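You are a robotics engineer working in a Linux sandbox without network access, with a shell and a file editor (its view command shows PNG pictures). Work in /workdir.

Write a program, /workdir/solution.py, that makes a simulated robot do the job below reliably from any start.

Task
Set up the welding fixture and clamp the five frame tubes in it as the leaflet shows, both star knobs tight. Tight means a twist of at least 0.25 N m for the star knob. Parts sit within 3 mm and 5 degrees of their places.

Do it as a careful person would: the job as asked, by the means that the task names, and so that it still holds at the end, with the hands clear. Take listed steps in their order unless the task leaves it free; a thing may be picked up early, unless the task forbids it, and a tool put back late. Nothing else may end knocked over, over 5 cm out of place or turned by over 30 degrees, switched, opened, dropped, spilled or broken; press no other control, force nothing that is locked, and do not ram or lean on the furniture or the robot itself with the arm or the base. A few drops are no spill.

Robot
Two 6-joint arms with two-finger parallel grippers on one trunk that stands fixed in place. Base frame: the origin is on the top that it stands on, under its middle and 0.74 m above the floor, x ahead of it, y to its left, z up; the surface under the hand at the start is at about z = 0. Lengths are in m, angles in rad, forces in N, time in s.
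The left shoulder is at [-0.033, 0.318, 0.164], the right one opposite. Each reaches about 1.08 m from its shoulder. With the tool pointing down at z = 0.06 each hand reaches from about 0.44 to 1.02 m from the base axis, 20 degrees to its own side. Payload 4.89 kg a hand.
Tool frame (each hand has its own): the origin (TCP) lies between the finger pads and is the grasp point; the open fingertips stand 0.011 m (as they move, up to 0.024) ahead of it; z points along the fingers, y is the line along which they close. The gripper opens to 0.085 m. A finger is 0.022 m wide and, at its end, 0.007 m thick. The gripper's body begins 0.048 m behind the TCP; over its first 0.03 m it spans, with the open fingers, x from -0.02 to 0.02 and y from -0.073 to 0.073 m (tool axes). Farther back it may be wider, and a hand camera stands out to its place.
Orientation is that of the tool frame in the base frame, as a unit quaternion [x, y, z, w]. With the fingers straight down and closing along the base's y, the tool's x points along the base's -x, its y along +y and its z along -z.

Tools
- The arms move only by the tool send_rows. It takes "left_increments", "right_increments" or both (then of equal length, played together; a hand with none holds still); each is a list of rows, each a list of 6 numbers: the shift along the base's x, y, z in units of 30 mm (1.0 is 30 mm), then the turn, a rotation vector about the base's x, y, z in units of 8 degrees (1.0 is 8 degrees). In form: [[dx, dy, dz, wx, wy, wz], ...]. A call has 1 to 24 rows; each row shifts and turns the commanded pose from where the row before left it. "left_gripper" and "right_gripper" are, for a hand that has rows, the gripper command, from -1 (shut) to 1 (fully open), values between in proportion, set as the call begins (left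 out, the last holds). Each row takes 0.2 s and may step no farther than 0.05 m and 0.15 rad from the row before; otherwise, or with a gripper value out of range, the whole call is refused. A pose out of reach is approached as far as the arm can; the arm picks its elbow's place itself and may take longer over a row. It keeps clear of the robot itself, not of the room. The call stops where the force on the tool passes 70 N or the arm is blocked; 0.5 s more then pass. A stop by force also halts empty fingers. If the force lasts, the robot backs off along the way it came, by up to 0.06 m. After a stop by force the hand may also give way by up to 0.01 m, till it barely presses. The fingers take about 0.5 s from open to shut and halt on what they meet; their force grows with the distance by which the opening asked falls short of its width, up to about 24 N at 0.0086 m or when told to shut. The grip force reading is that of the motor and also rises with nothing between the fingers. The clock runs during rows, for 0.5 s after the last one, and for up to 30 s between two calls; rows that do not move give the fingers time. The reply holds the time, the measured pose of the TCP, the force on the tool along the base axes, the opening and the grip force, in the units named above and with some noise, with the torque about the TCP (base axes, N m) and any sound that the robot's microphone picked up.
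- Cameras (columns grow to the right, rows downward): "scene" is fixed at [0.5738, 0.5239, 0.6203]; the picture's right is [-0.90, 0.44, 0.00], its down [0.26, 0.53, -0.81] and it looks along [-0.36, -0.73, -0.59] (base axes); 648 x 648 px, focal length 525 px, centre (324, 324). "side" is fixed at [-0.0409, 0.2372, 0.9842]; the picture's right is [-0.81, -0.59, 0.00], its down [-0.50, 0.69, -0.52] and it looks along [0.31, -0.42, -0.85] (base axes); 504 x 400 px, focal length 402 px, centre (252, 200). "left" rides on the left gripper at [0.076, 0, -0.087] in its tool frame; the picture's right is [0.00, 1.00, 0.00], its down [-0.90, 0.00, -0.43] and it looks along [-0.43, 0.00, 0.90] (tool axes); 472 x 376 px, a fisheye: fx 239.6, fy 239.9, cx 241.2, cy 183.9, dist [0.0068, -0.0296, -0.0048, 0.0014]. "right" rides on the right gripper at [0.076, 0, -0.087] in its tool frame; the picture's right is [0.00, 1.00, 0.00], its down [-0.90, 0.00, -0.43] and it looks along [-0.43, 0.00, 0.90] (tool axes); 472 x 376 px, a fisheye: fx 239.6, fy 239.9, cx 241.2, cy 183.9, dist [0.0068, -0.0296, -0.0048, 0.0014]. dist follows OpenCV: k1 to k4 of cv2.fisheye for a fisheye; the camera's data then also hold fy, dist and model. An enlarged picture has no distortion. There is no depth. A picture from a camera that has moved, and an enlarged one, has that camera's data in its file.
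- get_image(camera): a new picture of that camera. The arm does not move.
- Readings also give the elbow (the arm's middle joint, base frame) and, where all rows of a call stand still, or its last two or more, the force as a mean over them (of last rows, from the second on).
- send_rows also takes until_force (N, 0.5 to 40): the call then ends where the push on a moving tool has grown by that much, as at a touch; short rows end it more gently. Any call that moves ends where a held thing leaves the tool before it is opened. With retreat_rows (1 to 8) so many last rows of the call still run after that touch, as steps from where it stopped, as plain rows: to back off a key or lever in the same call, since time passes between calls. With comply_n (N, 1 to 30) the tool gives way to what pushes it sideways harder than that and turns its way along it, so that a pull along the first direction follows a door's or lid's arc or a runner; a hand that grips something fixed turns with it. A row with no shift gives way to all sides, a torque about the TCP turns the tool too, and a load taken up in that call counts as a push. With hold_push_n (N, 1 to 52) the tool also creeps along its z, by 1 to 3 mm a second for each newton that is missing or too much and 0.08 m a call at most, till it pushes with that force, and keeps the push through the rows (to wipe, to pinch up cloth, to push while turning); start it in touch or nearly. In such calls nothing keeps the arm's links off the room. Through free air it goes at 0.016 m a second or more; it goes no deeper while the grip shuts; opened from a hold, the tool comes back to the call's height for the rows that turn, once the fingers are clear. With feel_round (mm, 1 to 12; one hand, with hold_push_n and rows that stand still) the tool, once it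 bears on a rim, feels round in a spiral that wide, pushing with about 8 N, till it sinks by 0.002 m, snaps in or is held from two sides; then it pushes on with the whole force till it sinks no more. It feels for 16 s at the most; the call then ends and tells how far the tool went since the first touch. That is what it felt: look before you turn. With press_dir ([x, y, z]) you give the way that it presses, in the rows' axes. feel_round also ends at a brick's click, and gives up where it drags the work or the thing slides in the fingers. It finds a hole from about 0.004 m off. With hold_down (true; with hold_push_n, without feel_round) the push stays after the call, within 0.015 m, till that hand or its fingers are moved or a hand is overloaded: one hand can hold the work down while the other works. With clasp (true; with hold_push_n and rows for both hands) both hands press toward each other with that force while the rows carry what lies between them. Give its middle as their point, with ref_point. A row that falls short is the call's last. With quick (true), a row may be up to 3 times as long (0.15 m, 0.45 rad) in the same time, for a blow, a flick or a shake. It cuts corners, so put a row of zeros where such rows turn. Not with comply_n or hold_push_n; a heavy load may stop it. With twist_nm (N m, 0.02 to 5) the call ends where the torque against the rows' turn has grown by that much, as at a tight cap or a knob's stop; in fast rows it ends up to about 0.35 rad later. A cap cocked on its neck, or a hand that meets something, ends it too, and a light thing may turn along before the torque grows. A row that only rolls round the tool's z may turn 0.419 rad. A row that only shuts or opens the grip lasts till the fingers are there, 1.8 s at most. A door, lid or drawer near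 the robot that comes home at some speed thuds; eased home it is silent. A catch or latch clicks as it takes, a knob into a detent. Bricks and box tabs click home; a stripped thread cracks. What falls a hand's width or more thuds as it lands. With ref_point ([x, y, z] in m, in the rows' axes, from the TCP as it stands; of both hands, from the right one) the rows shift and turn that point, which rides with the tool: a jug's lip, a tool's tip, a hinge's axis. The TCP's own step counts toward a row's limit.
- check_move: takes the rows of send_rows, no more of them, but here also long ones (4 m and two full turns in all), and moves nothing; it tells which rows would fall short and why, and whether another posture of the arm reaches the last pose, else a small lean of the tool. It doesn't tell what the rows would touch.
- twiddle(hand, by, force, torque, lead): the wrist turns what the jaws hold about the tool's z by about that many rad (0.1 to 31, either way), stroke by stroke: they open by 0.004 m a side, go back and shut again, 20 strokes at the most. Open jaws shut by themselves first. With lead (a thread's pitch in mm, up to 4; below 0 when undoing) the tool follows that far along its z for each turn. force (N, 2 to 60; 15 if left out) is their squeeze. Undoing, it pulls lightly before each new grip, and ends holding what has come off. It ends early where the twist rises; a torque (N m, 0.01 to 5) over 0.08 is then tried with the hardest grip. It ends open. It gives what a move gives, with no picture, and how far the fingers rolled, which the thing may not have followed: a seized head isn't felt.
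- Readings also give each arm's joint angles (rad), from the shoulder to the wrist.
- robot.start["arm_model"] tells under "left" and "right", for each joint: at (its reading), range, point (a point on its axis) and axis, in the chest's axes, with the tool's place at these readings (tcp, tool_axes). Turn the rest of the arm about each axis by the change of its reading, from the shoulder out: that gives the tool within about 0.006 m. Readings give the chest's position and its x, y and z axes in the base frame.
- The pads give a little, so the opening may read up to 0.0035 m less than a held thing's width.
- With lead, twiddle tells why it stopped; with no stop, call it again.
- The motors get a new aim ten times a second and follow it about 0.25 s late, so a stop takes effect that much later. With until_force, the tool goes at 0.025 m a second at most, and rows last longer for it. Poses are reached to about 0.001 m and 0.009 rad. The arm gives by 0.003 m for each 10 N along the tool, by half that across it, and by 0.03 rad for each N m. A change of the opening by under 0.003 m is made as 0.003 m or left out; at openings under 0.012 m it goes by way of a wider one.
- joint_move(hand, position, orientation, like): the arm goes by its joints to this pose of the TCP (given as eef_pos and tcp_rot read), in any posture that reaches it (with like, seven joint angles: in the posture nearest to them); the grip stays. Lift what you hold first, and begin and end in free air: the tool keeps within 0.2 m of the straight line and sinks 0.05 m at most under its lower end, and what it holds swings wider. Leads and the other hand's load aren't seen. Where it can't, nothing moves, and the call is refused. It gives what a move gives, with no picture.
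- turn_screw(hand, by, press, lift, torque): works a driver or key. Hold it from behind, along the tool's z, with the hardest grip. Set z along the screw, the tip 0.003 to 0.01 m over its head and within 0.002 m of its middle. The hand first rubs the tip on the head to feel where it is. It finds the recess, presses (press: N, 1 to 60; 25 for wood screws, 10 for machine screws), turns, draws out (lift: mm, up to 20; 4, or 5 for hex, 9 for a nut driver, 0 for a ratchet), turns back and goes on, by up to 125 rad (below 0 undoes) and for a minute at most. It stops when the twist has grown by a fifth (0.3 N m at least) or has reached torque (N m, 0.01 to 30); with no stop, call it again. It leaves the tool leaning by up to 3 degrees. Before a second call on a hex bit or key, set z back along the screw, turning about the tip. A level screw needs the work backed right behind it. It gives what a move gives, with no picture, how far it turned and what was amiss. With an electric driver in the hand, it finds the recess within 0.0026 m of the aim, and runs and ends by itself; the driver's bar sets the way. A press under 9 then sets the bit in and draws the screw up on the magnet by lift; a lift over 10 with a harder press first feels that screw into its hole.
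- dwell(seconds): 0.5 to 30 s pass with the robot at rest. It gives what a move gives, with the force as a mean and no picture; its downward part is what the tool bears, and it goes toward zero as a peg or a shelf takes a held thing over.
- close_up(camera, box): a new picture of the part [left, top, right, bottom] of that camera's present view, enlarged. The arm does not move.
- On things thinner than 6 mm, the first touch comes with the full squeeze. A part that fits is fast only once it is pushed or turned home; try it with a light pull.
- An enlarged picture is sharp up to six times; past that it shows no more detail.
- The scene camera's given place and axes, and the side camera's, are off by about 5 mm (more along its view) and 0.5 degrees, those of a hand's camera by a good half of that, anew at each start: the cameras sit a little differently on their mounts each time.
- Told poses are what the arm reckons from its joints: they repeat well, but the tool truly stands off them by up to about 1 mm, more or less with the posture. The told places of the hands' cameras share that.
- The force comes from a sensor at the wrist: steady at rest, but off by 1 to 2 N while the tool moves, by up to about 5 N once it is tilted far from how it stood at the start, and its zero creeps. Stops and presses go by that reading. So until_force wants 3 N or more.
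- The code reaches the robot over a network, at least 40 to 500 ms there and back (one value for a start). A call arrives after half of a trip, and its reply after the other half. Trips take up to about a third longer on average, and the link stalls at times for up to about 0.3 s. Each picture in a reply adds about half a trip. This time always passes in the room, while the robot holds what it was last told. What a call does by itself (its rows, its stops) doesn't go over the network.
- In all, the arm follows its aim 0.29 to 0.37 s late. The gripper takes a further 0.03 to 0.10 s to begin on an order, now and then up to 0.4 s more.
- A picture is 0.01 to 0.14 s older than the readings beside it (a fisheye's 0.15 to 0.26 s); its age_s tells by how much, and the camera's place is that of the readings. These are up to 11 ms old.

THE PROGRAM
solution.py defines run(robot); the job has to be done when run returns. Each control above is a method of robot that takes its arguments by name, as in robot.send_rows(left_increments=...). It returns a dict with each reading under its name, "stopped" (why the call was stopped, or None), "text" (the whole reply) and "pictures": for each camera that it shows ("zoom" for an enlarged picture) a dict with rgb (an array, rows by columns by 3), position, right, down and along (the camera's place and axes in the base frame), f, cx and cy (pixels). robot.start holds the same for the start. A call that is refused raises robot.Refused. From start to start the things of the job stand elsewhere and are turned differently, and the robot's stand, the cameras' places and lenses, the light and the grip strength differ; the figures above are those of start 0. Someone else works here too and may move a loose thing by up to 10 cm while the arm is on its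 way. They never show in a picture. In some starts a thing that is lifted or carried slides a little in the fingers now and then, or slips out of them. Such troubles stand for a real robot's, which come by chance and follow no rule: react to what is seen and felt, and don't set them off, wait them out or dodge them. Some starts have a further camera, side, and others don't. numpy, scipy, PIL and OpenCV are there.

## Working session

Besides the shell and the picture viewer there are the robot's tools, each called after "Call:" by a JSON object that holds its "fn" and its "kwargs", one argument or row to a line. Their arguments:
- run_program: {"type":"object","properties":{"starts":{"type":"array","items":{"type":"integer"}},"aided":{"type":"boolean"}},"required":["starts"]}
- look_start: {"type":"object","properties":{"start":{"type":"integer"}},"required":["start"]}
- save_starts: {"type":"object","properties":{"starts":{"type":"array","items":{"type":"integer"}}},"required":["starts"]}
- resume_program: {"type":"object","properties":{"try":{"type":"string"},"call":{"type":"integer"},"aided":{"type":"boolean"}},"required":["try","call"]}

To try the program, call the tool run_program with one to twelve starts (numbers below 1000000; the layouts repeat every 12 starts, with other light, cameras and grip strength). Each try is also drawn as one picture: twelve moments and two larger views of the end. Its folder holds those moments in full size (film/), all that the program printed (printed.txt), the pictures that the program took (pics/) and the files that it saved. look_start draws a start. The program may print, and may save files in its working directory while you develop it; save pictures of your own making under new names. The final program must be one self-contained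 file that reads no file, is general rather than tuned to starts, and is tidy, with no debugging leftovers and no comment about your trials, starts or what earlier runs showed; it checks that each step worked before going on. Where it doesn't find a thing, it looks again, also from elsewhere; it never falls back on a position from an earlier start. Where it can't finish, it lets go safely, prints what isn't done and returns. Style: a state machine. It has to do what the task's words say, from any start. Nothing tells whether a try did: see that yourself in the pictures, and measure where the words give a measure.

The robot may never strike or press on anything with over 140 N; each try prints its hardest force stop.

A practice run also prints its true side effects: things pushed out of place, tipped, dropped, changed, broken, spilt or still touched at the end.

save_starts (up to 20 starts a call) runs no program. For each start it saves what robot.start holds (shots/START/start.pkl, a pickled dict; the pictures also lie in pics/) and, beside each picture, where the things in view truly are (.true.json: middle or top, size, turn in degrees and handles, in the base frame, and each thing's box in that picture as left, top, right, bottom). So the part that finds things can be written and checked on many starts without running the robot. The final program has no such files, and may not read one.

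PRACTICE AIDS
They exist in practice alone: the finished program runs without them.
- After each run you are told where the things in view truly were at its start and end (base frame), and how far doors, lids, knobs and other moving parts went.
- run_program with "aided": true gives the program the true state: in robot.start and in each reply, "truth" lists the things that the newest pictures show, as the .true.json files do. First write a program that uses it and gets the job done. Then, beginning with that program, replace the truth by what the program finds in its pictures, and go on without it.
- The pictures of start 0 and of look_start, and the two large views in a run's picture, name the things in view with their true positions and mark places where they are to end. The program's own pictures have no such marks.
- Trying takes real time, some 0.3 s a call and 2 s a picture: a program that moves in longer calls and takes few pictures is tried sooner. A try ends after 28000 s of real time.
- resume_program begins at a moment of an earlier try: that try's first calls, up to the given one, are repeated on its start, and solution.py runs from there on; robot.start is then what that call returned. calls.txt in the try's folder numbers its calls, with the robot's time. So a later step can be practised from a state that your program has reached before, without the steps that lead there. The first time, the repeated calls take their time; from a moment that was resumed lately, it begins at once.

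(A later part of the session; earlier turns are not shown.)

```bash
cd /workdir && cat src/30_arm.py src/40_sight.py
```

```text
# ------------------------------------------------------------------ arm model

FULL_OPENING = 0.085
SELF_GAP = 0.022                # the robot keeps this far from its own body


def fingertip(opening):
    """How far the fingertips stand ahead of the TCP."""
    return np.sqrt(0.057 ** 2 - (opening / 2 - 0.0065) ** 2) - 0.033


def finger_balls(opening):
    """The fingers as balls (x, y, z, radius) in the tool frame."""
    y, tip = opening / 2, fingertip(opening)
    knuckle = np.array([0, y + 0.024, tip - 0.051, 0.012])
    root = np.array([0, 0.061, -0.062 - 0.3 * opening, 0.012])
    balls = [(x, y + 0.0036, tip - back, 0.0036)
             for x in (-0.0074, 0, 0.0074) for back in (0.0036, 0.011, 0.018, 0.026, 0.034)]
    balls += [(x, y + out, tip, 0) for x in (-0.011, 0.011) for out in (0, 0.007)]
    balls += [(0, y + 0.0066, tip - back, 0.0063) for back in (0.014, 0.023, 0.032)]
    balls += [(x, y + 0.009, tip - 0.046, 0.009) for x in (-0.007, 0.007)]
    balls += [(x, y / 2 + 0.01, -0.052, 0.009) for x in (-0.011, 0.011)]
    balls += list(np.linspace(knuckle, root, 3))
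    balls = np.array(balls)
    return np.vstack([balls, balls * (1, -1, 1, 1)])


PALM_BALLS = np.array(
    [(0, y, -0.068, 0.021) for y in (-0.014, 0.014)] + [(0, y, -0.088, 0.031) for y in (-0.013, 0.013)]
    + [(0, 0, -0.115, 0.04), (0.055, 0, -0.112, 0.013)]
    + [(-0.04, y, z, 0.018) for y in (-0.007, 0.007) for z in (-0.093, -0.108)])
CAMERA_BALL = np.array([(0.081, 0, -0.099, 0.022)])


def hand_balls(*openings):
    return np.vstack([finger_balls(w) for w in openings] + [PALM_BALLS, CAMERA_BALL])


class Arm:
    """Kinematics of one arm, elbow up. The left one is the right one's mirror image."""

    UPPER, FORE, OFFSET, WRIST, TOOL = 0.425, 0.392, 0.134, 0.100, 0.242
    LINK_RADII = np.array([0.066, 0.062, 0.056, 0.06, 0.043, 0.045, 0.045, 0.043])
    LINK_BALLS = (0, 3, 7, 3, 8, 4, 3, 4)
    LEVERS = np.array([0.9, 0.9, 0.65, 0.4, 0.35, 0.18])
    JOINTS = [0, 1, 3, 4, 5, 6]

    def __init__(self, model, chest):
        self.mirror = np.array([1, np.sign(model["axis"][0][2]), 1])
        self.shoulder = np.add(model["point"][0], chest)
        self.limits = np.array(model["range"])[self.JOINTS] + (0.08, -0.08)
        self.limits[2, 0] = 0.3
        self.limits[4] = 0.35, np.pi - 0.35

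    def forward(self, q):
        """Tool poses and link axes (pairs of end points) for rows of joint angles."""
        q = np.atleast_2d(q).T[..., None]
        out, side = np.cos(q[0]) * X + np.sin(q[0]) * Y, np.cos(q[0]) * Y - np.sin(q[0]) * X
        bend = q[1] + q[2]
        pitch = bend - q[3]
        elbow = self.UPPER * (np.sin(q[1]) * out + np.cos(q[1]) * Z)
        wrist = elbow + self.FORE * (np.sin(bend) * out + np.cos(bend) * Z)
        ahead = np.cos(pitch) * out - np.sin(pitch) * Z
        z = np.cos(q[4]) * side - np.sin(q[4]) * (np.sin(pitch) * out + np.cos(pitch) * Z)
        x = -np.cos(q[5]) * ahead - np.sin(q[5]) * np.cross(z, ahead)
        bow = wrist + self.OFFSET * side
        hub = bow + self.WRIST * ahead
        links = np.array([
            (0 * out - 0.13 * Z, 0 * out + 0.02 * Z), (0 * out, 0.155 * side),
            (0.138 * side, elbow + 0.138 * side), (elbow + 0.155 * side, elbow + 0.02 * side),
            (elbow + 0.007 * side, wrist + 0.007 * side), (wrist - 0.015 * side, bow),
            (bow - 0.015 * ahead, hub), (hub - 0.02 * z, hub + 0.1 * z)])
        x, z = x * self.mirror, z * self.mirror
        poses = np.tile(np.eye(4), (len(x), 1, 1))
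        poses[:, :3] = np.stack([x, np.cross(z, x), z, hub * self.mirror + self.TOOL * z + self.shoulder], 2)
        return poses, links.transpose(2, 0, 1, 3) * self.mirror + self.shoulder

    def solve(self, poses):
        """Joint angles for tool poses, and whether the arm can take them."""
        poses = np.reshape(poses, (-1, 4, 4))
        x, z = poses[:, :3, 0] * self.mirror, poses[:, :3, 2] * self.mirror
        hub = (poses[:, :3, 3] - self.shoulder) * self.mirror - self.TOOL * z
        reach = length(hub[:, :2])
        q0 = np.arctan2(hub[:, 1], hub[:, 0]) - np.arcsin(self.OFFSET / np.maximum(reach, self.OFFSET))
        out = np.c_[np.cos(q0), np.sin(q0), 0 * q0]
        q4 = angle(z, np.cross(Z, out))
        pitch = np.arctan2(-np.sum(z * out, 1), -z[:, 2])
        ahead = np.cos(pitch)[:, None] * out - np.sin(pitch)[:, None] * Z
        bow = hub - self.WRIST * ahead
        r, h = np.sum(bow * out, 1), bow[:, 2]
        cosine = (r * r + h * h - self.UPPER ** 2 - self.FORE ** 2) / (2 * self.UPPER * self.FORE)
        q2 = np.arccos(np.clip(cosine, -1, 1))
        q1 = np.arctan2(r, h) - np.arctan2(self.FORE * np.sin(q2), self.UPPER + self.FORE * np.cos(q2))
        q5 = np.arctan2(-np.sum(x * np.cross(z, ahead), 1), -np.sum(x * ahead, 1))
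        q = np.c_[q0, q1, q2, q1 + q2 - pitch, q4, q5]
        allowed = np.all((q > self.limits[:, 0]) & (q < self.limits[:, 1]), axis=1)
        return q, allowed & (reach > self.OFFSET + 0.04)

    def balls(self, q, carried):
        """The arm and the balls that ride with the tool: middles, radii, and the link axes."""
        poses, links = self.forward(q)
        middles = [np.linspace(links[:, k, 0], links[:, k, 1], n, axis=1)
                   for k, n in enumerate(self.LINK_BALLS)]
        middles.append(np.einsum("bij,nj->bni", poses[:, :3, :3], carried[:, :3]) + poses[:, None, :3, 3])
        radii = np.r_[np.repeat(self.LINK_RADII, self.LINK_BALLS), carried[:, 3]]
        return np.concatenate(middles, axis=1), radii, links

    def clearance(self, q, carried, solids):
        """For each posture, the least gap of the tool's balls and of the links.

        The links' gap counts toward the solids, the bench and the robot itself.
        """
        middles, radii, links = self.balls(q, carried)
        gaps = np.minimum(solids.distance(middles), middles[..., 2]) - radii
        first = np.cumsum((0,) + self.LINK_BALLS)
        tool = first[-1]
        link_gap = gaps[:, :tool].min(1)
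        for link, beyond, margin in ((0, 5, SELF_GAP), (1, 5, SELF_GAP), (2, 6, SELF_GAP), (4, 7, 0)):
            a, b = links[:, None, link, 0], links[:, None, link, 1]
            offset = middles[:, first[beyond]:] - a
            share = np.clip(np.sum(offset * (b - a), -1) / np.sum((b - a) ** 2, -1), 0, 1)
            own = length(offset - share[..., None] * (b - a)) - radii[first[beyond]:]
            own -= self.LINK_RADII[link] + margin * (radii[first[beyond]:] > 0)
            link_gap = np.minimum(link_gap, own.min(1))
        return gaps[:, tool:], link_gap

    def prisms(self, q, margin=SELF_GAP):
        """The whole arm as solids, from its foot to its hand."""
        poses, links = self.forward(q)
        hand = Prism(poses[0] @ frame((0.02, 0, -0.06)), np.add((0.08, 0.07, 0.08), margin))
        return [rod(a, b, r + margin) for (a, b), r in zip(links[0], self.LINK_RADII)] + [hand]


def tool_down(position, yaw=0.0):
    return turn(Z * yaw, position) @ turn(Y * np.pi)


# ------------------------------------------------------------------ paths

TRAVEL_FLOOR = 0.065            # nothing travels lower than this
TRAVEL_GAP = 0.012
LINK_GAP = 0.012


class Space:
    """The room as one arm finds it, with what its tool carries."""

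    def __init__(self, arm, solids, carried):
        self.arm, self.solids, self.carried = arm, solids, carried

    def slack(self, q):
        """By how much postures keep the gaps that travelling needs."""
        tool, links = self.arm.clearance(q, self.carried, self.solids)
        poses, _ = self.arm.forward(q)
        heights = poses[:, 2, :3] @ self.carried[:, :3].T + poses[:, 2, 3:] - self.carried[:, 3]
        return np.min([tool.min(1) - TRAVEL_GAP, links - LINK_GAP, heights.min(1) - TRAVEL_FLOOR], axis=0)

    def open_way(self, a, b, allowance):
        steps = 2 + int(np.abs(b - a) @ self.arm.LEVERS / 0.025)
        line = np.linspace(a, b, steps)
        return all(self.slack(q).min() >= allowance for q in (line[::5], line))

    def path(self, start, goal, rng):
        """Postures that lead from start to goal in straight lines of the joints."""
        allowance = min(0, self.slack(np.array([start, goal])).min()) - 0.001
        if self.open_way(start, goal, allowance):
            return [goal]
        ends, _ = self.arm.forward([start, goal])
        raised = [shifted(pose, Z * up) for pose in ends for up in (0.04, 0.1, 0.18, 0.3)]
        for count in (0, 40, 160):
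            q, allowed = self.arm.solve(raised)
            nodes = np.vstack([q[allowed], self._scatter(start, goal, count, rng)])
            nodes = np.vstack([start, goal, nodes[self.slack(nodes) > 0]] if len(nodes) else [start, goal])
            way = self._search(nodes, allowance)
            if way:
                return way
        raise Trouble("no free path")

    def _scatter(self, start, goal, count, rng):
        """Random postures between the two and round them: with the tool down, and like theirs."""
        if count == 0:
            return np.zeros((0, 6))
        spots = rng.uniform((0.25, -0.1, 0.12), (0.75, 0.1, 0.55), (count, 3))
        q, allowed = self.arm.solve([tool_down(s + self.arm.shoulder * (1, 1, 0)) for s in spots])
        for joint in (0, 5):
            low, high = sorted((start[joint], goal[joint]))
            q[:, joint] = np.clip(rng.uniform(low - 0.5, high + 0.5, count), *self.arm.limits[joint])
        ends, _ = self.arm.forward([start, goal])
        offsets = rng.uniform((-0.1, -0.2, 0), (0.25, 0.2, 0.25), (count, 3))
        near, possible = self.arm.solve([shifted(ends[k % 2], offset) for k, offset in enumerate(offsets)])
        return np.vstack([q[allowed], near[possible]])

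    def _search(self, nodes, allowance):
        """The shortest way from node 0 to node 1; edges are checked as they come up."""
        cost = np.abs(nodes[:, None] - nodes[None]) @ self.arm.LEVERS + 0.15
        queue, before, checks = [(0.0, 0.0, 0, 0)], {}, 0
        while queue and checks < 900:
            _, spent, node, parent = heapq.heappop(queue)
            if node in before:
                continue
            checks += 1
            if node and not self.open_way(nodes[parent], nodes[node], allowance):
                continue
            before[node] = parent
            if node == 1:
                way = []
                while node:
                    way.insert(0, nodes[node])
                    node = before[node]
                return way
            for other in range(1, len(nodes)):
                if other not in before:
                    total = spent + cost[node, other]
                    heapq.heappush(queue, (total + (other != 1) * 1.5 * cost[other, 1], total, other, node))
        return None


# ------------------------------------------------------------------ moving a hand


class Hand:
    """One arm of the real robot: its readings and its moves."""

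    def __init__(self, robot, name, readings):
        self.robot, self.name, self.readings = robot, name, readings
        self.arm = Arm(robot.start["arm_model"][name], robot.start["chest position"])
        self.parking = None             # the posture in which it waits
        self.aim = self.pose            # the pose that was last commanded
        self.opening = FULL_OPENING     # the opening that was last asked for
        self.camera = Camera(name, robot.start["pictures"][name], self.pose)
        self.plate = None               # the plate's pose as this arm reckons it
        self.held = None                # a Part whose pose is in the tool frame
        self.held_width = 0.0

    def read(self, key):
        return np.array(self.readings[f"{self.name}_{key}"], float)

    @property
    def pose(self):
        return frame(self.read("eef_pos"), Rotation.from_quat(self.read("tcp_rot")).as_matrix())

    @property
    def joints(self):
        return self.read("joint angles")[Arm.JOINTS]

    @property
    def width(self):
        return float(self.read("width"))

    @property
    def load(self):
        """The pose of the held part."""
        return self.pose @ self.held.pose

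    def carried(self):
        balls = hand_balls(self.width)
        return np.vstack([balls, self.held.kind.balls(self.held.pose)]) if self.held else balls

    def note(self, reply):
        self.readings.update(reply)
        return reply

    def follow(self, poses, **options):
        """Send the poses as rows. Returns why the call was stopped, or None."""
        poses = list(poses)
        while poses:
            rows = []
            for pose in poses[:24]:
                shift, vector = difference(self.aim, pose)
                rows.append([float(v) for v in (*shift / 0.03, *np.degrees(vector) / 8)])
                self.aim = pose
            poses = poses[24:]
            reply = self.note(self.robot.send_rows(**{f"{self.name}_increments": rows}, **options))
            if reply["stopped"] or "hold_push_n" in options or "comply_n" in options:
                self.aim = self.pose
            if reply["stopped"]:
                return reply["stopped"]
        return None

    def line(self, target, step=0.02, **options):
        """Go straight to a pose. Returns why the move was stopped, or None."""
        start = self.aim
        shift, vector = difference(start, target)
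        count = int(max(length(shift) / step, length(vector) / min(0.12, 6 * step))) + 1
        stopped = self.follow([between(start, target, k / count) for k in range(1, count + 1)], **options)
        if stopped and length(shift) > 0.002:
            self.aim = between(start, target, (self.pose[:3, 3] - start[:3, 3]) @ shift / (shift @ shift))
        return stopped

    def lower(self, pose, force, step=0.005):
        """Bring the held part to a pose, up to a touch. Returns whether it touched."""
        stopped = self.line(pose @ inverse(self.held.pose), step, until_force=force)
        self.check_hold()
        return bool(stopped)

    def holds(self):
        return self.held is not None and abs(self.width - self.held_width) < 0.006

    def check_hold(self):
        if not self.holds():
            raise Trouble(f"the {self.held.kind.name} is not in the fingers")

    def glide(self, q, target=None):
        """Go along a straight line of the joints, easing in and out."""
        line, _ = self.arm.forward(np.linspace(self.joints, q, 41))
        steps = [difference(a, b) for a, b in zip(line, line[1:])]
        pace = max(max(length(s) / 0.044, length(v) / 0.13) for s, v in steps) * 40
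        count = int(max(pace, np.abs(q - self.joints).max() / 0.2)) + 1
        shares = np.r_[0.4, np.ones(count - 1), 0.4, 0.2].cumsum()
        shares /= shares[-1]
        poses, _ = self.arm.forward(self.joints + shares[:, None] * (q - self.joints))
        target = poses[-1] if target is None else target
        before, after = inverse(line[0]) @ self.aim, inverse(poses[-1]) @ target
        stopped = self.follow([p @ between(before, after, s) for p, s in zip(poses, shares)] + [target])
        shift, vector = difference(self.pose, target)
        if stopped or length(shift) > 0.006 or length(vector) > 0.04:
            self.aim = self.pose
            raise Trouble(f"the {self.name} arm did not get where it was sent ({stopped or 'it fell short'})")
        self.aim = between(self.aim, self.pose, 0.4)

    def grip(self, opening):
        self.opening = min(opening, FULL_OPENING)
        command = {f"{self.name}_gripper": 2 * self.opening / FULL_OPENING - 1}
        self.follow([self.aim] * 3, **command)

    def force(self, seconds=0.5):
        """The mean force on the tool at rest."""
        self.note(self.robot.dwell(seconds=seconds))
        return self.read("mean force")


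# ------------------------------------------------------------------ pictures

PIXEL_MIDDLE = 0.25
GAMMA = 2.2


def told_pose(picture):
    axes = np.array([picture["right"], picture["down"], picture["along"]]).T
    return frame(picture["position"], Rotation.from_matrix(axes).as_matrix())


def above(values, level, softness):
    return special.expit((values - level) / softness).astype(np.float32)


class Camera:
    """A hand's fisheye camera, and what is learnt about it on the way."""

    def __init__(self, name, picture, tool):
        self.name = name
        self.mount = inverse(tool) @ told_pose(picture)
        self.focal, self.centre = picture["f"], np.array([picture["cx"], picture["cy"]])
        self.size = np.array(picture["rgb"].shape[1::-1])
        self.error = np.eye(4)          # the true camera in the frame of the told one
        self.grey = None                # the plate's colour as this camera shows it

    def pixels(self, tool, points):
        local = apply(inverse(tool @ self.mount), points)
        return self.centre + self.focal * unit(local[:, :2]) * angle(local, Z)[:, None]

    def box(self, tool, points):
        """The square part of the fisheye picture that holds the points."""
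        pixels = np.clip(self.pixels(tool, points), 0, self.size)
        low, high = pixels.min(0), pixels.max(0)
        side = np.clip(max(high - low), 80, 280)
        corner = np.clip((low + high - side) / 2, 0, self.size - side)
        return [int(v) for v in (*corner, *corner + side)]


class View:
    """An enlarged, undistorted picture, with the robot as it stood in it."""

    def __init__(self, picture, camera, tool, balls, arms):
        self.rgb, self.camera, self.tool = picture["rgb"], camera, tool
        self.told = told_pose(picture)
        self.focal, self.centre = picture["f"], np.array([picture["cx"], picture["cy"]])
        self.size = np.array(self.rgb.shape[1::-1])
        self.balls = np.c_[apply(tool, balls[:, :3]), balls[:, 3]]
        self.arms = Solids(arms)

    @property
    def pose(self):
        return self.told @ self.camera.error

    @cached_property
    def light(self):
        """The picture in linear light, where a blurred edge stays in its place."""
        return cv2.GaussianBlur((self.rgb.astype(np.float32) / 255) ** GAMMA, (0, 0), 0.7)

    @property
    def logs(self):
        return np.log(cv2.GaussianBlur(self.rgb.astype(np.float32), (0, 0), 0.8) + 4)

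    @cached_property
    def colours(self):
        """For each colour of a part, how much each pixel looks like it."""
        red, green, blue = (self.logs - self.camera.grey).transpose(2, 0, 1)
        a, b = (red - green) / 0.23, (green - blue) / 0.34      # the bench's wood is (1, 1)
        warmth = (a + b) / 2
        reddish, bluish = above(a - np.maximum(b, 0), 2, 0.3), above(-warmth, 0.9, 0.2)
        neutral = above(-np.abs(warmth), -0.5, 0.12)
        dark = above(-green - 0.7 * np.maximum(warmth, 0), -0.1, 0.15) * (1 - reddish) * (1 - bluish)
        return {"red": reddish, "blue": bluish,
                "brass": above(b - a / 2, 1, 0.12),
                "steel": neutral * (above(green, -0.5, 0.15) + above(green, 0.25, 0.12)) / 2,
                "black": dark * (1 + above(-green, 0.3, 0.12)) / 2}

    @cached_property
    def ridges(self):
        """For eight directions, how clearly (0 to 1) an edge runs across it at or next to each pixel."""
        right, down = np.gradient(np.log(cv2.GaussianBlur(self.rgb.astype(np.float32), (0, 0), 1.2) + 12), axis=(1, 0))
        changes = (length(right * float(np.cos(t)) + down * float(np.sin(t))) for t in np.arange(8) * np.pi / 8)
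        return np.array([cv2.dilate(c / (c + 0.04), np.ones((3, 3))) for c in changes], np.float16)

    def sharpness(self, points, normals):
        """How clearly an edge runs across each normal at the points."""
        pixels = np.clip(np.rint(self.project(points) - PIXEL_MIDDLE), 0, self.size - 1).astype(int)
        ways = np.rint(np.arctan2(normals[:, 1], normals[:, 0]) * 8 / np.pi).astype(int) % 8
        return self.ridges[ways, pixels[..., 1], pixels[..., 0]].astype(float)

    def shows(self, solids, pixels):
        """At which pixels the line of sight meets one of the solids."""
        rays = unit(np.c_[(pixels - self.centre) / self.focal, np.ones(len(pixels))]) @ self.pose[:3, :3].T
        return np.isfinite(solids.first_hit(self.pose[:3, 3], rays))

    def project(self, points, pose=None):
        local = apply(inverse(self.pose if pose is None else pose), points)
        return self.centre + self.focal * local[..., :2] / np.maximum(local[..., 2:], 1e-3)

    def scale(self, points):
        """Pixels per metre at the points."""
        return self.focal / np.maximum(apply(inverse(self.pose), points)[..., 2], 1e-3)

    def sees(self, points, solids, border=3):
        """Which points lie in the picture and are not hidden."""
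        pixels, eye = self.project(points), self.pose[:3, 3]
        seen = np.all((pixels > border) & (pixels < self.size - 1 - border), axis=1)
        rays = points[seen] - eye
        free = np.min([solids.first_hit(eye, unit(rays)), self.arms.first_hit(eye, unit(rays)),
                       first_ball_hit(eye, unit(rays), self.balls)], axis=0)
        seen[seen] = free > length(rays) - 0.003
        return seen

    def sample(self, layer, pixels):
        """A layer of the picture at a two-dimensional array of pixels."""
        maps = (pixels - PIXEL_MIDDLE).astype(np.float32)
        return cv2.remap(layer, maps, None, cv2.INTER_LINEAR, borderMode=cv2.BORDER_REPLICATE)

    def edges(self, points, normals, reach, inside):
        """Find an outline near where it is expected.

        It is sought along each point's outward normal in the picture, as a sharp change of
        colour at which the layer `inside` falls off. Returns its pixels and their weights.
        """
        pixels = self.project(points)
        spans = np.maximum(reach * self.scale(points), 2.5)
        steps = np.linspace(-1.5, 1.5, 49)
        lines = pixels[:, None] + (spans[:, None] * steps)[..., None] * normals[:, None]
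        beside = normals[:, None, ::-1] * (1.5, -1.5)
        colour = sum(self.sample(self.light, lines + k * beside) for k in (-1, 0, 1)) / 3
        change = length(ndimage.gaussian_filter1d(colour, 1.0, axis=1, order=1))
        fall = -ndimage.gaussian_filter1d(self.sample(inside, lines), 4.0, axis=1, order=1) * 10
        merit = np.sqrt(change) * (0.1 + np.clip(fall, 0, 1)) * np.exp(-steps ** 2 / 2) * (np.abs(steps) <= 1)
        peaks = (change >= np.roll(change, 1, 1)) & (change >= np.roll(change, -1, 1))
        best = np.argmax(merit * peaks, axis=1).clip(1, len(steps) - 2)
        rows = np.arange(len(points))
        before, peak, after = (change[rows, best + k] for k in (-1, 0, 1))
        fraction = np.clip((after - before) / np.maximum(4 * peak - 2 * before - 2 * after, 1e-9), -0.5, 0.5)
        offsets = spans * np.interp(best + fraction, np.arange(len(steps)), steps)
        contrast = peak / (spans * (steps[1] - steps[0])) / (colour[rows, best].mean(1) + 0.005)
        weights = np.clip(contrast / 0.08, 0, 1) * np.clip(0.3 + fall[rows, best], 0, 1) * peaks[rows, best]
        return pixels + offsets[:, None] * normals, weights


class Chart:
    """A grid over part of the bench, on which pictures are laid flat."""

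    PITCH = 0.002

    def __init__(self, low, high, plate=None):
        xs, ys = (np.arange(a, b, self.PITCH) for a, b in zip(low, high))
        self.xy = np.stack(np.meshgrid(xs, ys, indexing="ij"), axis=-1)
        self.shape = self.xy.shape[:2]
        self.ground = np.zeros(self.shape) if plate is None else ground(plate, self.xy)

    def points(self, height):
        return np.dstack([self.xy, self.ground + height])

    def lay(self, view, layer, height):
        return view.sample(layer, view.project(self.points(height)))

    def seen(self, view, solids, height, colour=None):
        """Which cells the view shows at a height, with nothing of that colour known behind them."""
        coarse = self.points(height)[::3, ::3]
        points = coarse.reshape(-1, 3)
        seen = view.sees(points, solids)
        seen[seen] = ~view.shows(solids.of_colour(colour), view.project(points[seen]))
        seen = ndimage.binary_erosion(seen.reshape(coarse.shape[:2]), border_value=1)
        return seen.repeat(3, 0).repeat(3, 1)[:self.shape[0], :self.shape[1]].astype(np.float32)

    def relief(self, solids):
        """How high the solids reach over each cell."""
        points = self.points(0).reshape(-1, 3)
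        eye = points.mean(0) + 200 * Z
        rays = unit(points - eye)
        return np.maximum(eye[2] + solids.first_hit(eye, rays) * rays[:, 2], 0).reshape(self.shape)

    def cells(self, points):
        cells = np.rint((points[..., :2] - self.xy[0, 0]) / self.PITCH).astype(int)
        return tuple(np.moveaxis(np.clip(cells, 0, np.subtract(self.shape, 1)), -1, 0))

    @classmethod
    def stencil(cls, radius):
        """Offsets of the cells round a middle cell."""
        span = np.arange(-int(radius / cls.PITCH), int(radius / cls.PITCH) + 1) * cls.PITCH
        return np.stack(np.meshgrid(span, span, indexing="ij"), axis=-1)


def correlate(layer, stencil):
    return cv2.filter2D(layer, -1, stencil.astype(np.float32), borderType=cv2.BORDER_CONSTANT)


# ------------------------------------------------------------------ finding the plate


def find_plate(view):
    """The pose that fits the plate's grid of holes best, and the share of holes seen there."""
    below = view.pose[:2, 3]
    chart = Chart(below - 0.5, below + 0.5)
    light = chart.lay(view, view.logs[..., 2], PLATE_TOP)
    spots = ndimage.grey_closing(cv2.GaussianBlur(light, (0, 0), 1.5), 13) - cv2.GaussianBlur(light, (0, 0), 1.5)
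    spots = cv2.GaussianBlur(np.clip(spots / 0.4, 0, 1), (0, 0), 1) * chart.seen(view, Solids([]), PLATE_TOP)
    offsets = Chart.stencil(0.24)
    best = (0, None)
    for yaw in np.radians(np.arange(-30, 31, 1.5)):
        stencil = np.zeros(offsets.shape[:2])
        for marks, sign in ((HOLES, 1), (BETWEEN_HOLES, -1)):
            cells = np.rint((apply(turn(Z * yaw), marks)[:, :2] - offsets[0, 0]) / Chart.PITCH).astype(int)
            stencil[cells[:, 0], cells[:, 1]] = sign / len(marks)
        score = correlate(spots, stencil)
        if score.max() > best[0]:
            best = score.max(), turn(Z * yaw, (*chart.xy.reshape(-1, 2)[score.argmax()], PLATE_TOP))
    return best[1], best[0]


def rims(view, pose, middles, radius, count=16):
    """Points on level circles in a frame, and their outward normals in the picture."""
    t = np.arange(count) * 2 * np.pi / count
    spokes = np.c_[np.cos(t), np.sin(t), 0 * t]
    points = (np.reshape(middles, (-1, 1, 3)) + radius * spokes).reshape(-1, 3)
    ahead = points + 1e-4 * np.tile(np.cross(Z, spokes), (len(points) // count, 1))
    tangents = unit(view.project(apply(pose, ahead)) - view.project(apply(pose, points)))
    return points, tangents[:, ::-1] * (-1, 1)


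def nudged(pose, x):
    return pose @ turn(x[3:6], x[:3])


def calibrate(camera, views, plate, solids):
    """Fit the camera's mount and the plate's pose to the rims of the holes.

    Sets the camera's error and grey. Returns the plate's pose and the typical misfit.
    """
    for reach in (0.007, 0.005, 0.003, 0.0015, 0.001):
        found = []
        for view in views:
            points, normals = rims(view, plate, HOLES, HOLE_RADIUS)
            seen = view.sees(apply(plate, points), solids, border=12)
            if seen.any():
                points, normals = points[seen], normals[seen]
                pixels, weights = view.edges(apply(plate, points), normals, reach, -view.logs[..., 2])
                found.append((view, points, normals, pixels, weights / view.scale(apply(plate, points))))

        def misfit(x):
            rows = [weights * np.sum(normals * (view.project(apply(nudged(plate, x[6:]), points),
                                                             nudged(view.pose, x)) - pixels), axis=1)
                    for view, points, normals, pixels, weights in found]
            mount, lie = difference(np.eye(4), nudged(camera.error, x)), nudged(plate, x[6:])
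            return 1000 * np.concatenate([*rows, mount[0] * 0.1, mount[1] * 0.02, lie[2, :2] * 0.05,
                                          [(lie[2, 3] - PLATE_TOP) * 0.1]])

        fit = optimize.least_squares(misfit, np.zeros(12), loss="soft_l1", f_scale=250 * reach, x_scale=0.001)
        camera.error, plate = nudged(camera.error, fit.x), nudged(plate, fit.x[6:])
    bare = apply(plate, BETWEEN_HOLES)
    camera.grey = np.median(np.vstack(
        [view.sample(view.logs, view.project(bare)[None])[0, view.sees(bare, solids)] for view in views]), axis=0)
    return plate, np.median(np.abs(fit.fun)) / 1000
```

```bash
cd /workdir && cat src/50_parts.py src/60_workplace.py
```

```text
# ------------------------------------------------------------------ finding the parts

FOUND = 0.35                    # the least score of an outline that counts as a part
# How far a pose may be off: three shifts and three turns.
LYING = np.array([0.02, 0.02, 0, 0, 0, 0.5])
NEARLY_LYING = np.array([0.02, 0.02, 0.002, 0.02, 0.02, 0.5])
TUMBLED = np.array([0.02, 0.02, 0.005, 0.1, 0.1, 0.5])
ANYHOW = np.array([0.02, 0.02, 0.02, 0.3, 0.3, 0.5])


def outline(view, kind, pose, whole):
    """Points of a part, in its frame, that make its outline in a view, and their normals."""
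    pieces, scale = [], view.scale(apply(pose, kind.middle))
    spacing = np.clip(8 / scale, 0.002, 0.004)
    for corners in kind.hulls if whole else kind.coloured(pose[2, :3]):
        pixels = view.project(apply(pose, corners))
        order = cv2.convexHull(pixels.astype(np.float32), returnPoints=False).ravel()
        sides = np.roll(pixels[order], -1, axis=0) - pixels[order]
        pieces.append((corners[order], pixels[order], unit(sides)[:, ::-1] * (1, -1)))
    all_points, all_normals = [], []
    for corners, pixels, normals in pieces:
        sides = np.roll(corners, -1, axis=0) - corners
        spans = np.minimum(length(sides), length(np.roll(pixels, -1, axis=0) - pixels) / scale)
        ends = np.cumsum(spans)
        stations = np.arange(spacing / 2, ends[-1], spacing)
        k = np.searchsorted(ends, stations)
        points = corners[k] + sides[k] * (1 - (ends[k] - stations) / spans[k])[:, None]
        outside = view.project(apply(pose, points)) + normals[k] * 0.001 * scale
        free = np.all([np.max(outside @ n.T - np.sum(p * n, axis=1), axis=1) > 0 for _, p, n in pieces], axis=0)
        all_points.append(points[free])
        all_normals.append(normals[k][free])
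    if kind.bore and abs(pose[2, 2]) > 0.7:
        side = np.sign(pose[2, 2])
        points, normals = rims(view, pose, Z * side * kind.body[0].half[2], kind.bore)
        all_points.append(points)
        all_normals.append(-side * normals)
    return np.vstack(all_points), np.vstack(all_normals)


def visible_outline(view, kind, pose, solids, whole=False):
    points, normals = outline(view, kind, pose, whole)
    seen = view.sees(apply(pose, points), solids, border=6)
    return points[seen], normals[seen]


def showing(views, kind, pose):
    """The views that may hold something of a part."""
    middle = apply(pose, kind.middle)
    return [view for view in views if np.all(
        np.abs(view.project(middle) - view.size / 2) < view.size / 2 + kind.size * view.scale(middle))]


def score(kind, pose, views, solids):
    """How well the part's colour ends at its outline: on the whole, and on its worst side.

    Before things of the same colour, an edge in the picture has to do instead.
    """
    steps, sides, agreement, alike = [], [], [], solids.of_colour(kind.colour)
    for view in views:
        for point, normal, shown in kind.marks:
            point = apply(pose, point[None])
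            if angle(pose[:3, :3] @ normal, view.pose[:3, 3] - point[0]) < 0.8 and view.sees(point, solids)[0]:
                agreement.append(1 - abs(view.sample(view.colours[kind.colour], view.project(point)[None])[0, 0] - shown))
        points, normals = visible_outline(view, kind, pose, solids)
        if len(points):
            points = apply(pose, points)
            across = normals * np.maximum(0.0025 * view.scale(points), 2)[:, None]
            pixels = view.project(points)
            inner, outer = view.sample(view.colours[kind.colour], np.array([pixels - across, pixels + across]))
            step, doubtful = inner - outer, view.shows(alike, pixels - across) | view.shows(alike, pixels + across)
            if doubtful.any():
                step = np.where(doubtful, inner * np.clip(2 * view.sharpness(points, normals) - 0.7, 0, 1), step)
            steps.append(step)
            way = normals @ view.pose[:2, :2].T
            sides.append(np.floor(np.arctan2(way[:, 1], way[:, 0]) * 4 / np.pi))
    if sum(map(len, steps)) < 12:
        return 0.0
    steps, sides = np.concatenate(steps), np.concatenate(sides)
    worst = min(steps[sides == k].mean() for k in set(sides) if np.sum(sides == k) > 1)
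    return float(2 * steps.mean() + worst) / 3 * min(1, 0.5 + 0.7 * np.mean(agreement or [1]))


def fit(kind, pose, views, solids, play, reaches=(0.007, 0.004, 0.002, 0.0012), axes=np.eye(3)):
    """The pose near a given one that best fits the part's outline in the views.

    The play tells how far the given pose may be off, along and about the axes.
    """
    middle, x = apply(pose, kind.middle), np.zeros(6)

    def posed(x):
        return shifted(turn_about(middle, axes @ (x * play)[3:]) @ pose, axes @ (x * play)[:3])

    for reach in reaches:
        found, now = [], posed(x)
        for view in views:
            points, normals = visible_outline(view, kind, now, solids)
            if len(points):
                pixels, weights = view.edges(apply(now, points), normals, reach, view.colours[kind.colour])
                noise = np.hypot(0.5, reach / 4 * view.scale(apply(now, points)))
                found.append((view, points, normals, pixels, weights, noise))

        def misfit(x):
            rows, moved = [x], posed(x)
            for view, points, normals, pixels, weights, noise in found:
                off = np.sum(normals * (view.project(apply(moved, points)) - pixels), axis=1) / noise
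                rows.append(0.5 * weights * off / (1 + off ** 2) ** 0.3)
            return np.concatenate(rows)

        x = optimize.least_squares(misfit, x, method="lm", ftol=1e-3).x
    return posed(x)


def slide(kind, pose, view, downs):
    """Where a part now sits that had this pose in the fingers; None if it has not moved.

    It can only have slid down, in one of these directions of the tool's frame, and turned
    between the pads. Its silhouette is tried on the picture's edges for all such moves,
    and a move has to earn its place by a clearly better match.
    """
    axes, pinch = view.tool[:3, :3], apply(view.tool, 0.012 * Z)
    ways = unit(np.linspace(*downs, 1 + int(angle(*downs) / 0.3))[::-1] * (1, 0, 1)) @ axes.T
    falls, drifts, ways = (np.array(column) for column in zip(*itertools.product(
        np.arange(26) / 1000, np.linspace(-1, 1, 7), ways)))
    levers = np.cross(apply(pose, kind.middle) - pinch, ways) @ axes[:, 1]
    best = -np.inf, None
    for pitch in np.radians(np.arange(-60, 61, 2)):
        turned = turn_about(pinch, pitch * axes[:, 1]) @ pose
        points, normals = visible_outline(view, kind, turned, Solids([]), whole=True)
        shifts = falls[:, None] * ways + drifts[:, None] * np.cross(axes[:, 1], ways) * (0.001 + 0.012 * abs(pitch))
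        moved = (falls > 0.0015) | (pitch != 0)
        doubt = 0.07 * moved + 3 * falls + 0.02 * np.abs(drifts)
        doubt += abs(pitch) * np.where(levers * np.sign(pitch) > 0.006, 0.15, 0.6)
        if len(points) > 12:
            merit = view.sharpness(apply(turned, points) + shifts[:, None], normals).mean(1) - doubt
            k = np.argmax(merit)
            if merit[k] > best[0]:
                best = merit[k], shifted(turned, shifts[k]) if moved[k] else None
    return best[1]


def footprints(kind, rest, yaw):
    """Stencils of the part seen from above, and of a band round it."""
    pose = kind.resting(rest, yaw, 0, 0, 0)
    offsets = Chart.stencil(kind.size + 0.014)
    inside = np.zeros(offsets.shape[:2], np.uint8)
    for corners in kind.hulls:
        cells = (apply(pose, corners)[:, 1::-1] - offsets[0, 0]) / Chart.PITCH
        cv2.fillConvexPoly(inside, cv2.convexHull(np.int32(cells * 16)), 1, shift=4)
    distance = ndimage.distance_transform_edt(inside == 0) * Chart.PITCH
    core, band = ndimage.binary_erosion(inside), (distance > 0.002) & (distance < 0.009)
    return core / core.sum(), band / band.sum()


def proposals(kind, rest, views, chart, solids, lift=0.0):
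    """Poses at which the views, laid flat at the part's height, show its shape in its colour."""
    height = lift + np.mean([apply(rest, c)[:, 2].mean() + 0.002 for c in kind.coloured(rest[2, :3])])
    total, weight = np.zeros((2, *chart.shape), np.float32)
    for view in views:
        seen = chart.seen(view, solids, height, kind.colour)
        total += seen * chart.lay(view, view.colours[kind.colour], height)
        weight += seen
    colour = total / np.maximum(weight, 1)
    upright = abs(rest[2, 2]) > 0.99
    period = kind.period if upright or kind in TUBES else 2 * np.pi
    yaws = np.arange(0, period + 1e-6, min(0.008 / kind.size, 0.25))
    best, best_yaw = np.zeros((2, *chart.shape))
    for yaw in yaws:
        core, band = footprints(kind, rest, yaw)
        match = correlate(colour, core - band)
        best_yaw[match > best] = yaw
        best = np.maximum(best, match)
    peaks = np.argwhere((best == ndimage.maximum_filter(best, 9)) & (best > 0.2))
    peaks = sorted(map(tuple, peaks), key=lambda cell: -best[cell])
    return [kind.resting(rest, best_yaw[cell], *chart.xy[cell], chart.ground[cell]) for cell in peaks]


def overlaps(part, solids):
    """Whether a part lies well inside other things."""
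    core = part.kind.middle + 0.6 * (part.kind.skin - part.kind.middle)
    return np.mean(solids.distance(apply(part.pose, core)) < 0) > 0.15


def refined(kind, pose, views, solids):
    """The part near a pose. It keeps that pose's height and tilt unless the views speak against them."""
    pose = fit(kind, pose, views, solids, LYING)
    parts = [Part(kind, pose, score(kind, pose, views, solids))]
    if len(views) > 1 and 0.1 < parts[0].score < 0.65:
        pose = fit(kind, pose, views, solids, ANYHOW)
        parts.append(Part(kind, pose, score(kind, pose, views, solids) - 0.12))
    return max(parts, key=lambda part: part.score)


def lying(kind, count, views, chart, plate, things):
    """Possible parts of a kind that lie on the bench or the rack as they usually do."""
    solids, found = Solids(things), []

    def possible(pose):
        above_bench = apply(pose, kind.corners)[:, 2].min() > -0.006
        return above_bench and over(BENCH, plate, pose[:3, 3]) and not overlaps(Part(kind, pose), solids)

    for rest in kind.rests[:kind.usual] + [UPRIGHT] * (kind in PLUGS):
        poses = proposals(kind, rest, views, chart, solids)
        poses = itertools.islice(filter(possible, poses), 2 * count + 2)
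        found += [refined(kind, pose, showing(views, kind, pose), solids) for pose in poses]
    return found


def settled(kind, pose, chart, relief):
    """The pose in which a part, let down at this one, comes to rest on a relief."""
    weight = apply(pose, kind.bulk.mean(0))
    points, tilt = apply(pose, kind.bulk) - weight, np.zeros(3)
    steps = np.array(list(itertools.product((0, -1, 1, -3, 3), (0, -1, 1, -3, 3), [0])))
    for size in [0.03] * 10 + [0.01] * 3:
        tilts = tilt + size * steps
        tilted = points @ Rotation.from_rotvec(tilts).as_matrix().transpose(0, 2, 1)
        heights = np.max(relief[chart.cells(weight + tilted)] - tilted[..., 2], axis=1)
        best = np.argmin(heights + 0.002 * length(tilts))
        tilt = tilts[best]
    return shifted(turn_about(weight, tilt) @ pose, Z * (heights[best] - weight[2]))


def tumbled(kind, count, views, chart, plate, things):
    """Possible parts of a kind that lie any way up, also across or on top of other things."""
    solids, starts, found = Solids(things), [], []
    relief = chart.relief(solids)
    reliefs = relief, ndimage.grey_erosion(relief, 5)
    for rest, lift in itertools.product(kind.rests, (0, 0.016, 0.032)):
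        for pose, heights in itertools.product(proposals(kind, rest, views, chart, solids, lift)[:count + 2], reliefs):
            start = settled(kind, pose, chart, heights)
            new = all(np.abs(apply(start, kind.skin) - apply(other, kind.skin)).max() > 0.005 for other in starts)
            if new and over(BENCH, plate, start[:3, 3]) and start[2, 3] < 0.15:
                starts.append(start)
    for start in starts:
        near = showing(views, kind, start)
        pose = fit(kind, start, near, solids, TUMBLED)
        points = apply(pose, kind.bulk)
        gap = min(solids.distance(points).min(), points[:, 2].min())
        found.append(Part(kind, pose, score(kind, pose, near, solids) - 0.05 - 40 * max(abs(gap) - 0.003, 0)))
    return found


def best_of(found, count, things):
    """Up to so many of the best candidates, each with room of its own."""
    parts = []
    for part in sorted(found, key=lambda part: -part.score):
        taken = Solids(things + [p for other in parts for p in other.prisms()])
        if part.score > FOUND and len(parts) < count and not overlaps(part, taken):
            parts.append(part)
    return parts


def find_parts(kind, count, views, chart, plate, things, sure):
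    """Up to so many loose parts of a kind. The search goes on until all have a score that is sure."""
    found = []
    for search in (lying, tumbled):
        found += search(kind, count, views, chart, plate, things)
        parts = best_of(found, count, things)
        if len(parts) == count and parts[-1].score > sure:
            break
    return parts


# ------------------------------------------------------------------ the workplace

DOWN = -Z


def leaning(azimuth, lean):
    """A line of sight that leans off the vertical."""
    return np.array([np.sin(lean) * np.cos(azimuth), np.sin(lean) * np.sin(azimuth), -np.cos(lean)])


class Workplace:
    """The two hands and what is known of the bench; moves and looks that avoid collisions."""

    def __init__(self, robot):
        self.robot, self.readings = robot, dict(robot.start)
        self.hands = [Hand(robot, name, self.readings) for name in HANDS]
        self.rng = np.random.default_rng(1)
        self.plate = None
        self.parts = []                 # all that are known, but for a held one
        self.choose_parking()

    def choose_parking(self):
        """Each arm waits swung as far round its own side as the room allows."""
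        postures = np.array([(swung, -0.1, 1.55, 1.45, np.pi / 2, 0) for swung in np.linspace(0, -2.5, 26)])
        for hand in self.hands:
            slack = Space(hand.arm, Solids(self.furniture()), hand_balls(FULL_OPENING)).slack(postures)
            hand.parking = postures[max(np.argmin(np.r_[slack > 0, False]) - 1, 0)]

    def other(self, hand):
        return self.hands[hand is self.hands[0]]

    def furniture(self):
        if self.plate is None:
            return mast() + UNSEEN_BENCH
        return mast() + fixture(self.plate) + surroundings(self.plate)

    def things(self, but=None):
        return self.furniture() + [p for part in self.parts if part is not but for p in part.prisms()]

    @contextmanager
    def without(self, part):
        """The bench as it will be once a part has been taken away."""
        parts, self.parts = self.parts, [other for other in self.parts if other is not part]
        try:
            yield
        finally:
            self.parts = parts

    def whereabouts(self, part):
        """The middle of a part in the base frame, whether it is held or not."""
        holder = [hand.pose for hand in self.hands if hand.held is part]
        return apply(holder[0], part.middle) if holder else part.middle

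    def obstacles(self, hand, but=None):
        """What a hand has to keep clear of, with the other arm parked."""
        other = self.other(hand)
        return Solids(self.things(but) + other.arm.prisms(other.parking))

    def space(self, hand):
        other = self.other(hand)
        return Space(hand.arm, Solids(self.things() + other.arm.prisms(other.joints)), hand.carried())

    def travel(self, hand, pose):
        """Bring a hand to a pose through free air."""
        q, allowed = hand.arm.solve(pose)
        if not allowed[0]:
            raise Trouble(f"a pose is out of the {hand.name} arm's reach")
        *way, last = self.space(hand).path(hand.joints, q[0], self.rng)
        for posture in way:
            hand.glide(posture)
        hand.glide(last, pose)

    def rise(self, hand):
        """Lift a hand straight up until it is free to travel."""
        poses = np.array([shifted(hand.aim, Z * lift) for lift in np.arange(0, 0.13, 0.01)])
        q, allowed = hand.arm.solve(poses)
        count = np.argmin(np.r_[allowed, False])
        if count:
            best = np.argmax(np.minimum(self.space(hand).slack(q[:count]), 0))
            if best:
                hand.line(poses[best], step=0.005, until_force=25)

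    def park(self, hand):
        if np.abs(hand.joints - hand.parking).max() > 0.1:
            self.travel(hand, hand.arm.forward(hand.parking)[0][0])

    def call_on(self, hand):
        """Make room for a hand."""
        self.park(self.other(hand))

    def snap(self, hand, points):
        """A picture of the points from where the hand is."""
        hand.follow([hand.aim])
        reply = self.robot.close_up(camera=hand.name, box=hand.camera.box(hand.pose, points))
        other = self.other(hand)
        arms = hand.arm.prisms(hand.joints, 0.008)[:-2] + other.arm.prisms(other.joints, 0.008)
        return View(reply["pictures"]["zoom"], hand.camera, hand.pose, finger_balls(hand.width), arms)

    def viewpoint(self, hand, points, distance, sight=DOWN, yaw=None):
        """The cost and tool pose of the best look at the points, as near to the wish as can be."""
        sights = [sight, DOWN] + [leaning(a, lean) for lean in (0.3, 0.6, 0.9) for a in np.arange(8) * np.pi / 4]
        middle, poses, costs = points.mean(0), [], []
        for way, farther, k in itertools.product(sights, (1, 1.35), range(8)):
            heading = k * np.pi / 4 + (yaw or 0)
            pose = turn(swing(DOWN, way)) @ tool_down((0, 0, 0), heading) @ turn(Y * 0.15)
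            eye = middle - way * distance * farther
            poses.append(shifted(pose, eye - apply(pose, hand.camera.mount[:3, 3])))
            costs.append(3 * angle(way, sight) + 2 * (farther - 1) + (yaw is not None) * min(k, 8 - k))
        q, allowed = hand.arm.solve(poses)
        solids = self.obstacles(hand)
        allowed[allowed] = Space(hand.arm, solids, hand_balls(FULL_OPENING)).slack(q[allowed]) > 0
        costs = np.array(costs) + 0.4 * np.abs(q - hand.joints) @ Arm.LEVERS
        best = np.inf, None
        for k in sorted(np.flatnonzero(allowed), key=costs.__getitem__):
            if costs[k] >= best[0]:
                break
            eye = apply(poses[k], hand.camera.mount[:3, 3])
            blockers = Solids(solids.prisms + hand.arm.prisms(q[k], 0.008)[:-2])
            hidden = blockers.first_hit(eye, unit(points - eye)) < length(points - eye) - 0.003
            if costs[k] + 6 * hidden.mean() < best[0]:
                best = costs[k] + 6 * hidden.mean(), poses[k]
        return best

    def look(self, points, distance, hand=None, margin=0.0, **wish):
        """Move a hand, or the better placed one, to look at the points. None if it cannot."""
        options = [(*self.viewpoint(h, points, distance, **wish), h) for h in ([hand] if hand else self.hands)]
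        _, pose, hand = min(options, key=lambda option: option[0])
        if pose is None:
            return None
        self.call_on(hand)
        self.travel(hand, pose)
        return self.snap(hand, np.vstack([points + margin * way for way in (X, Y, -X, -Y)]))
```

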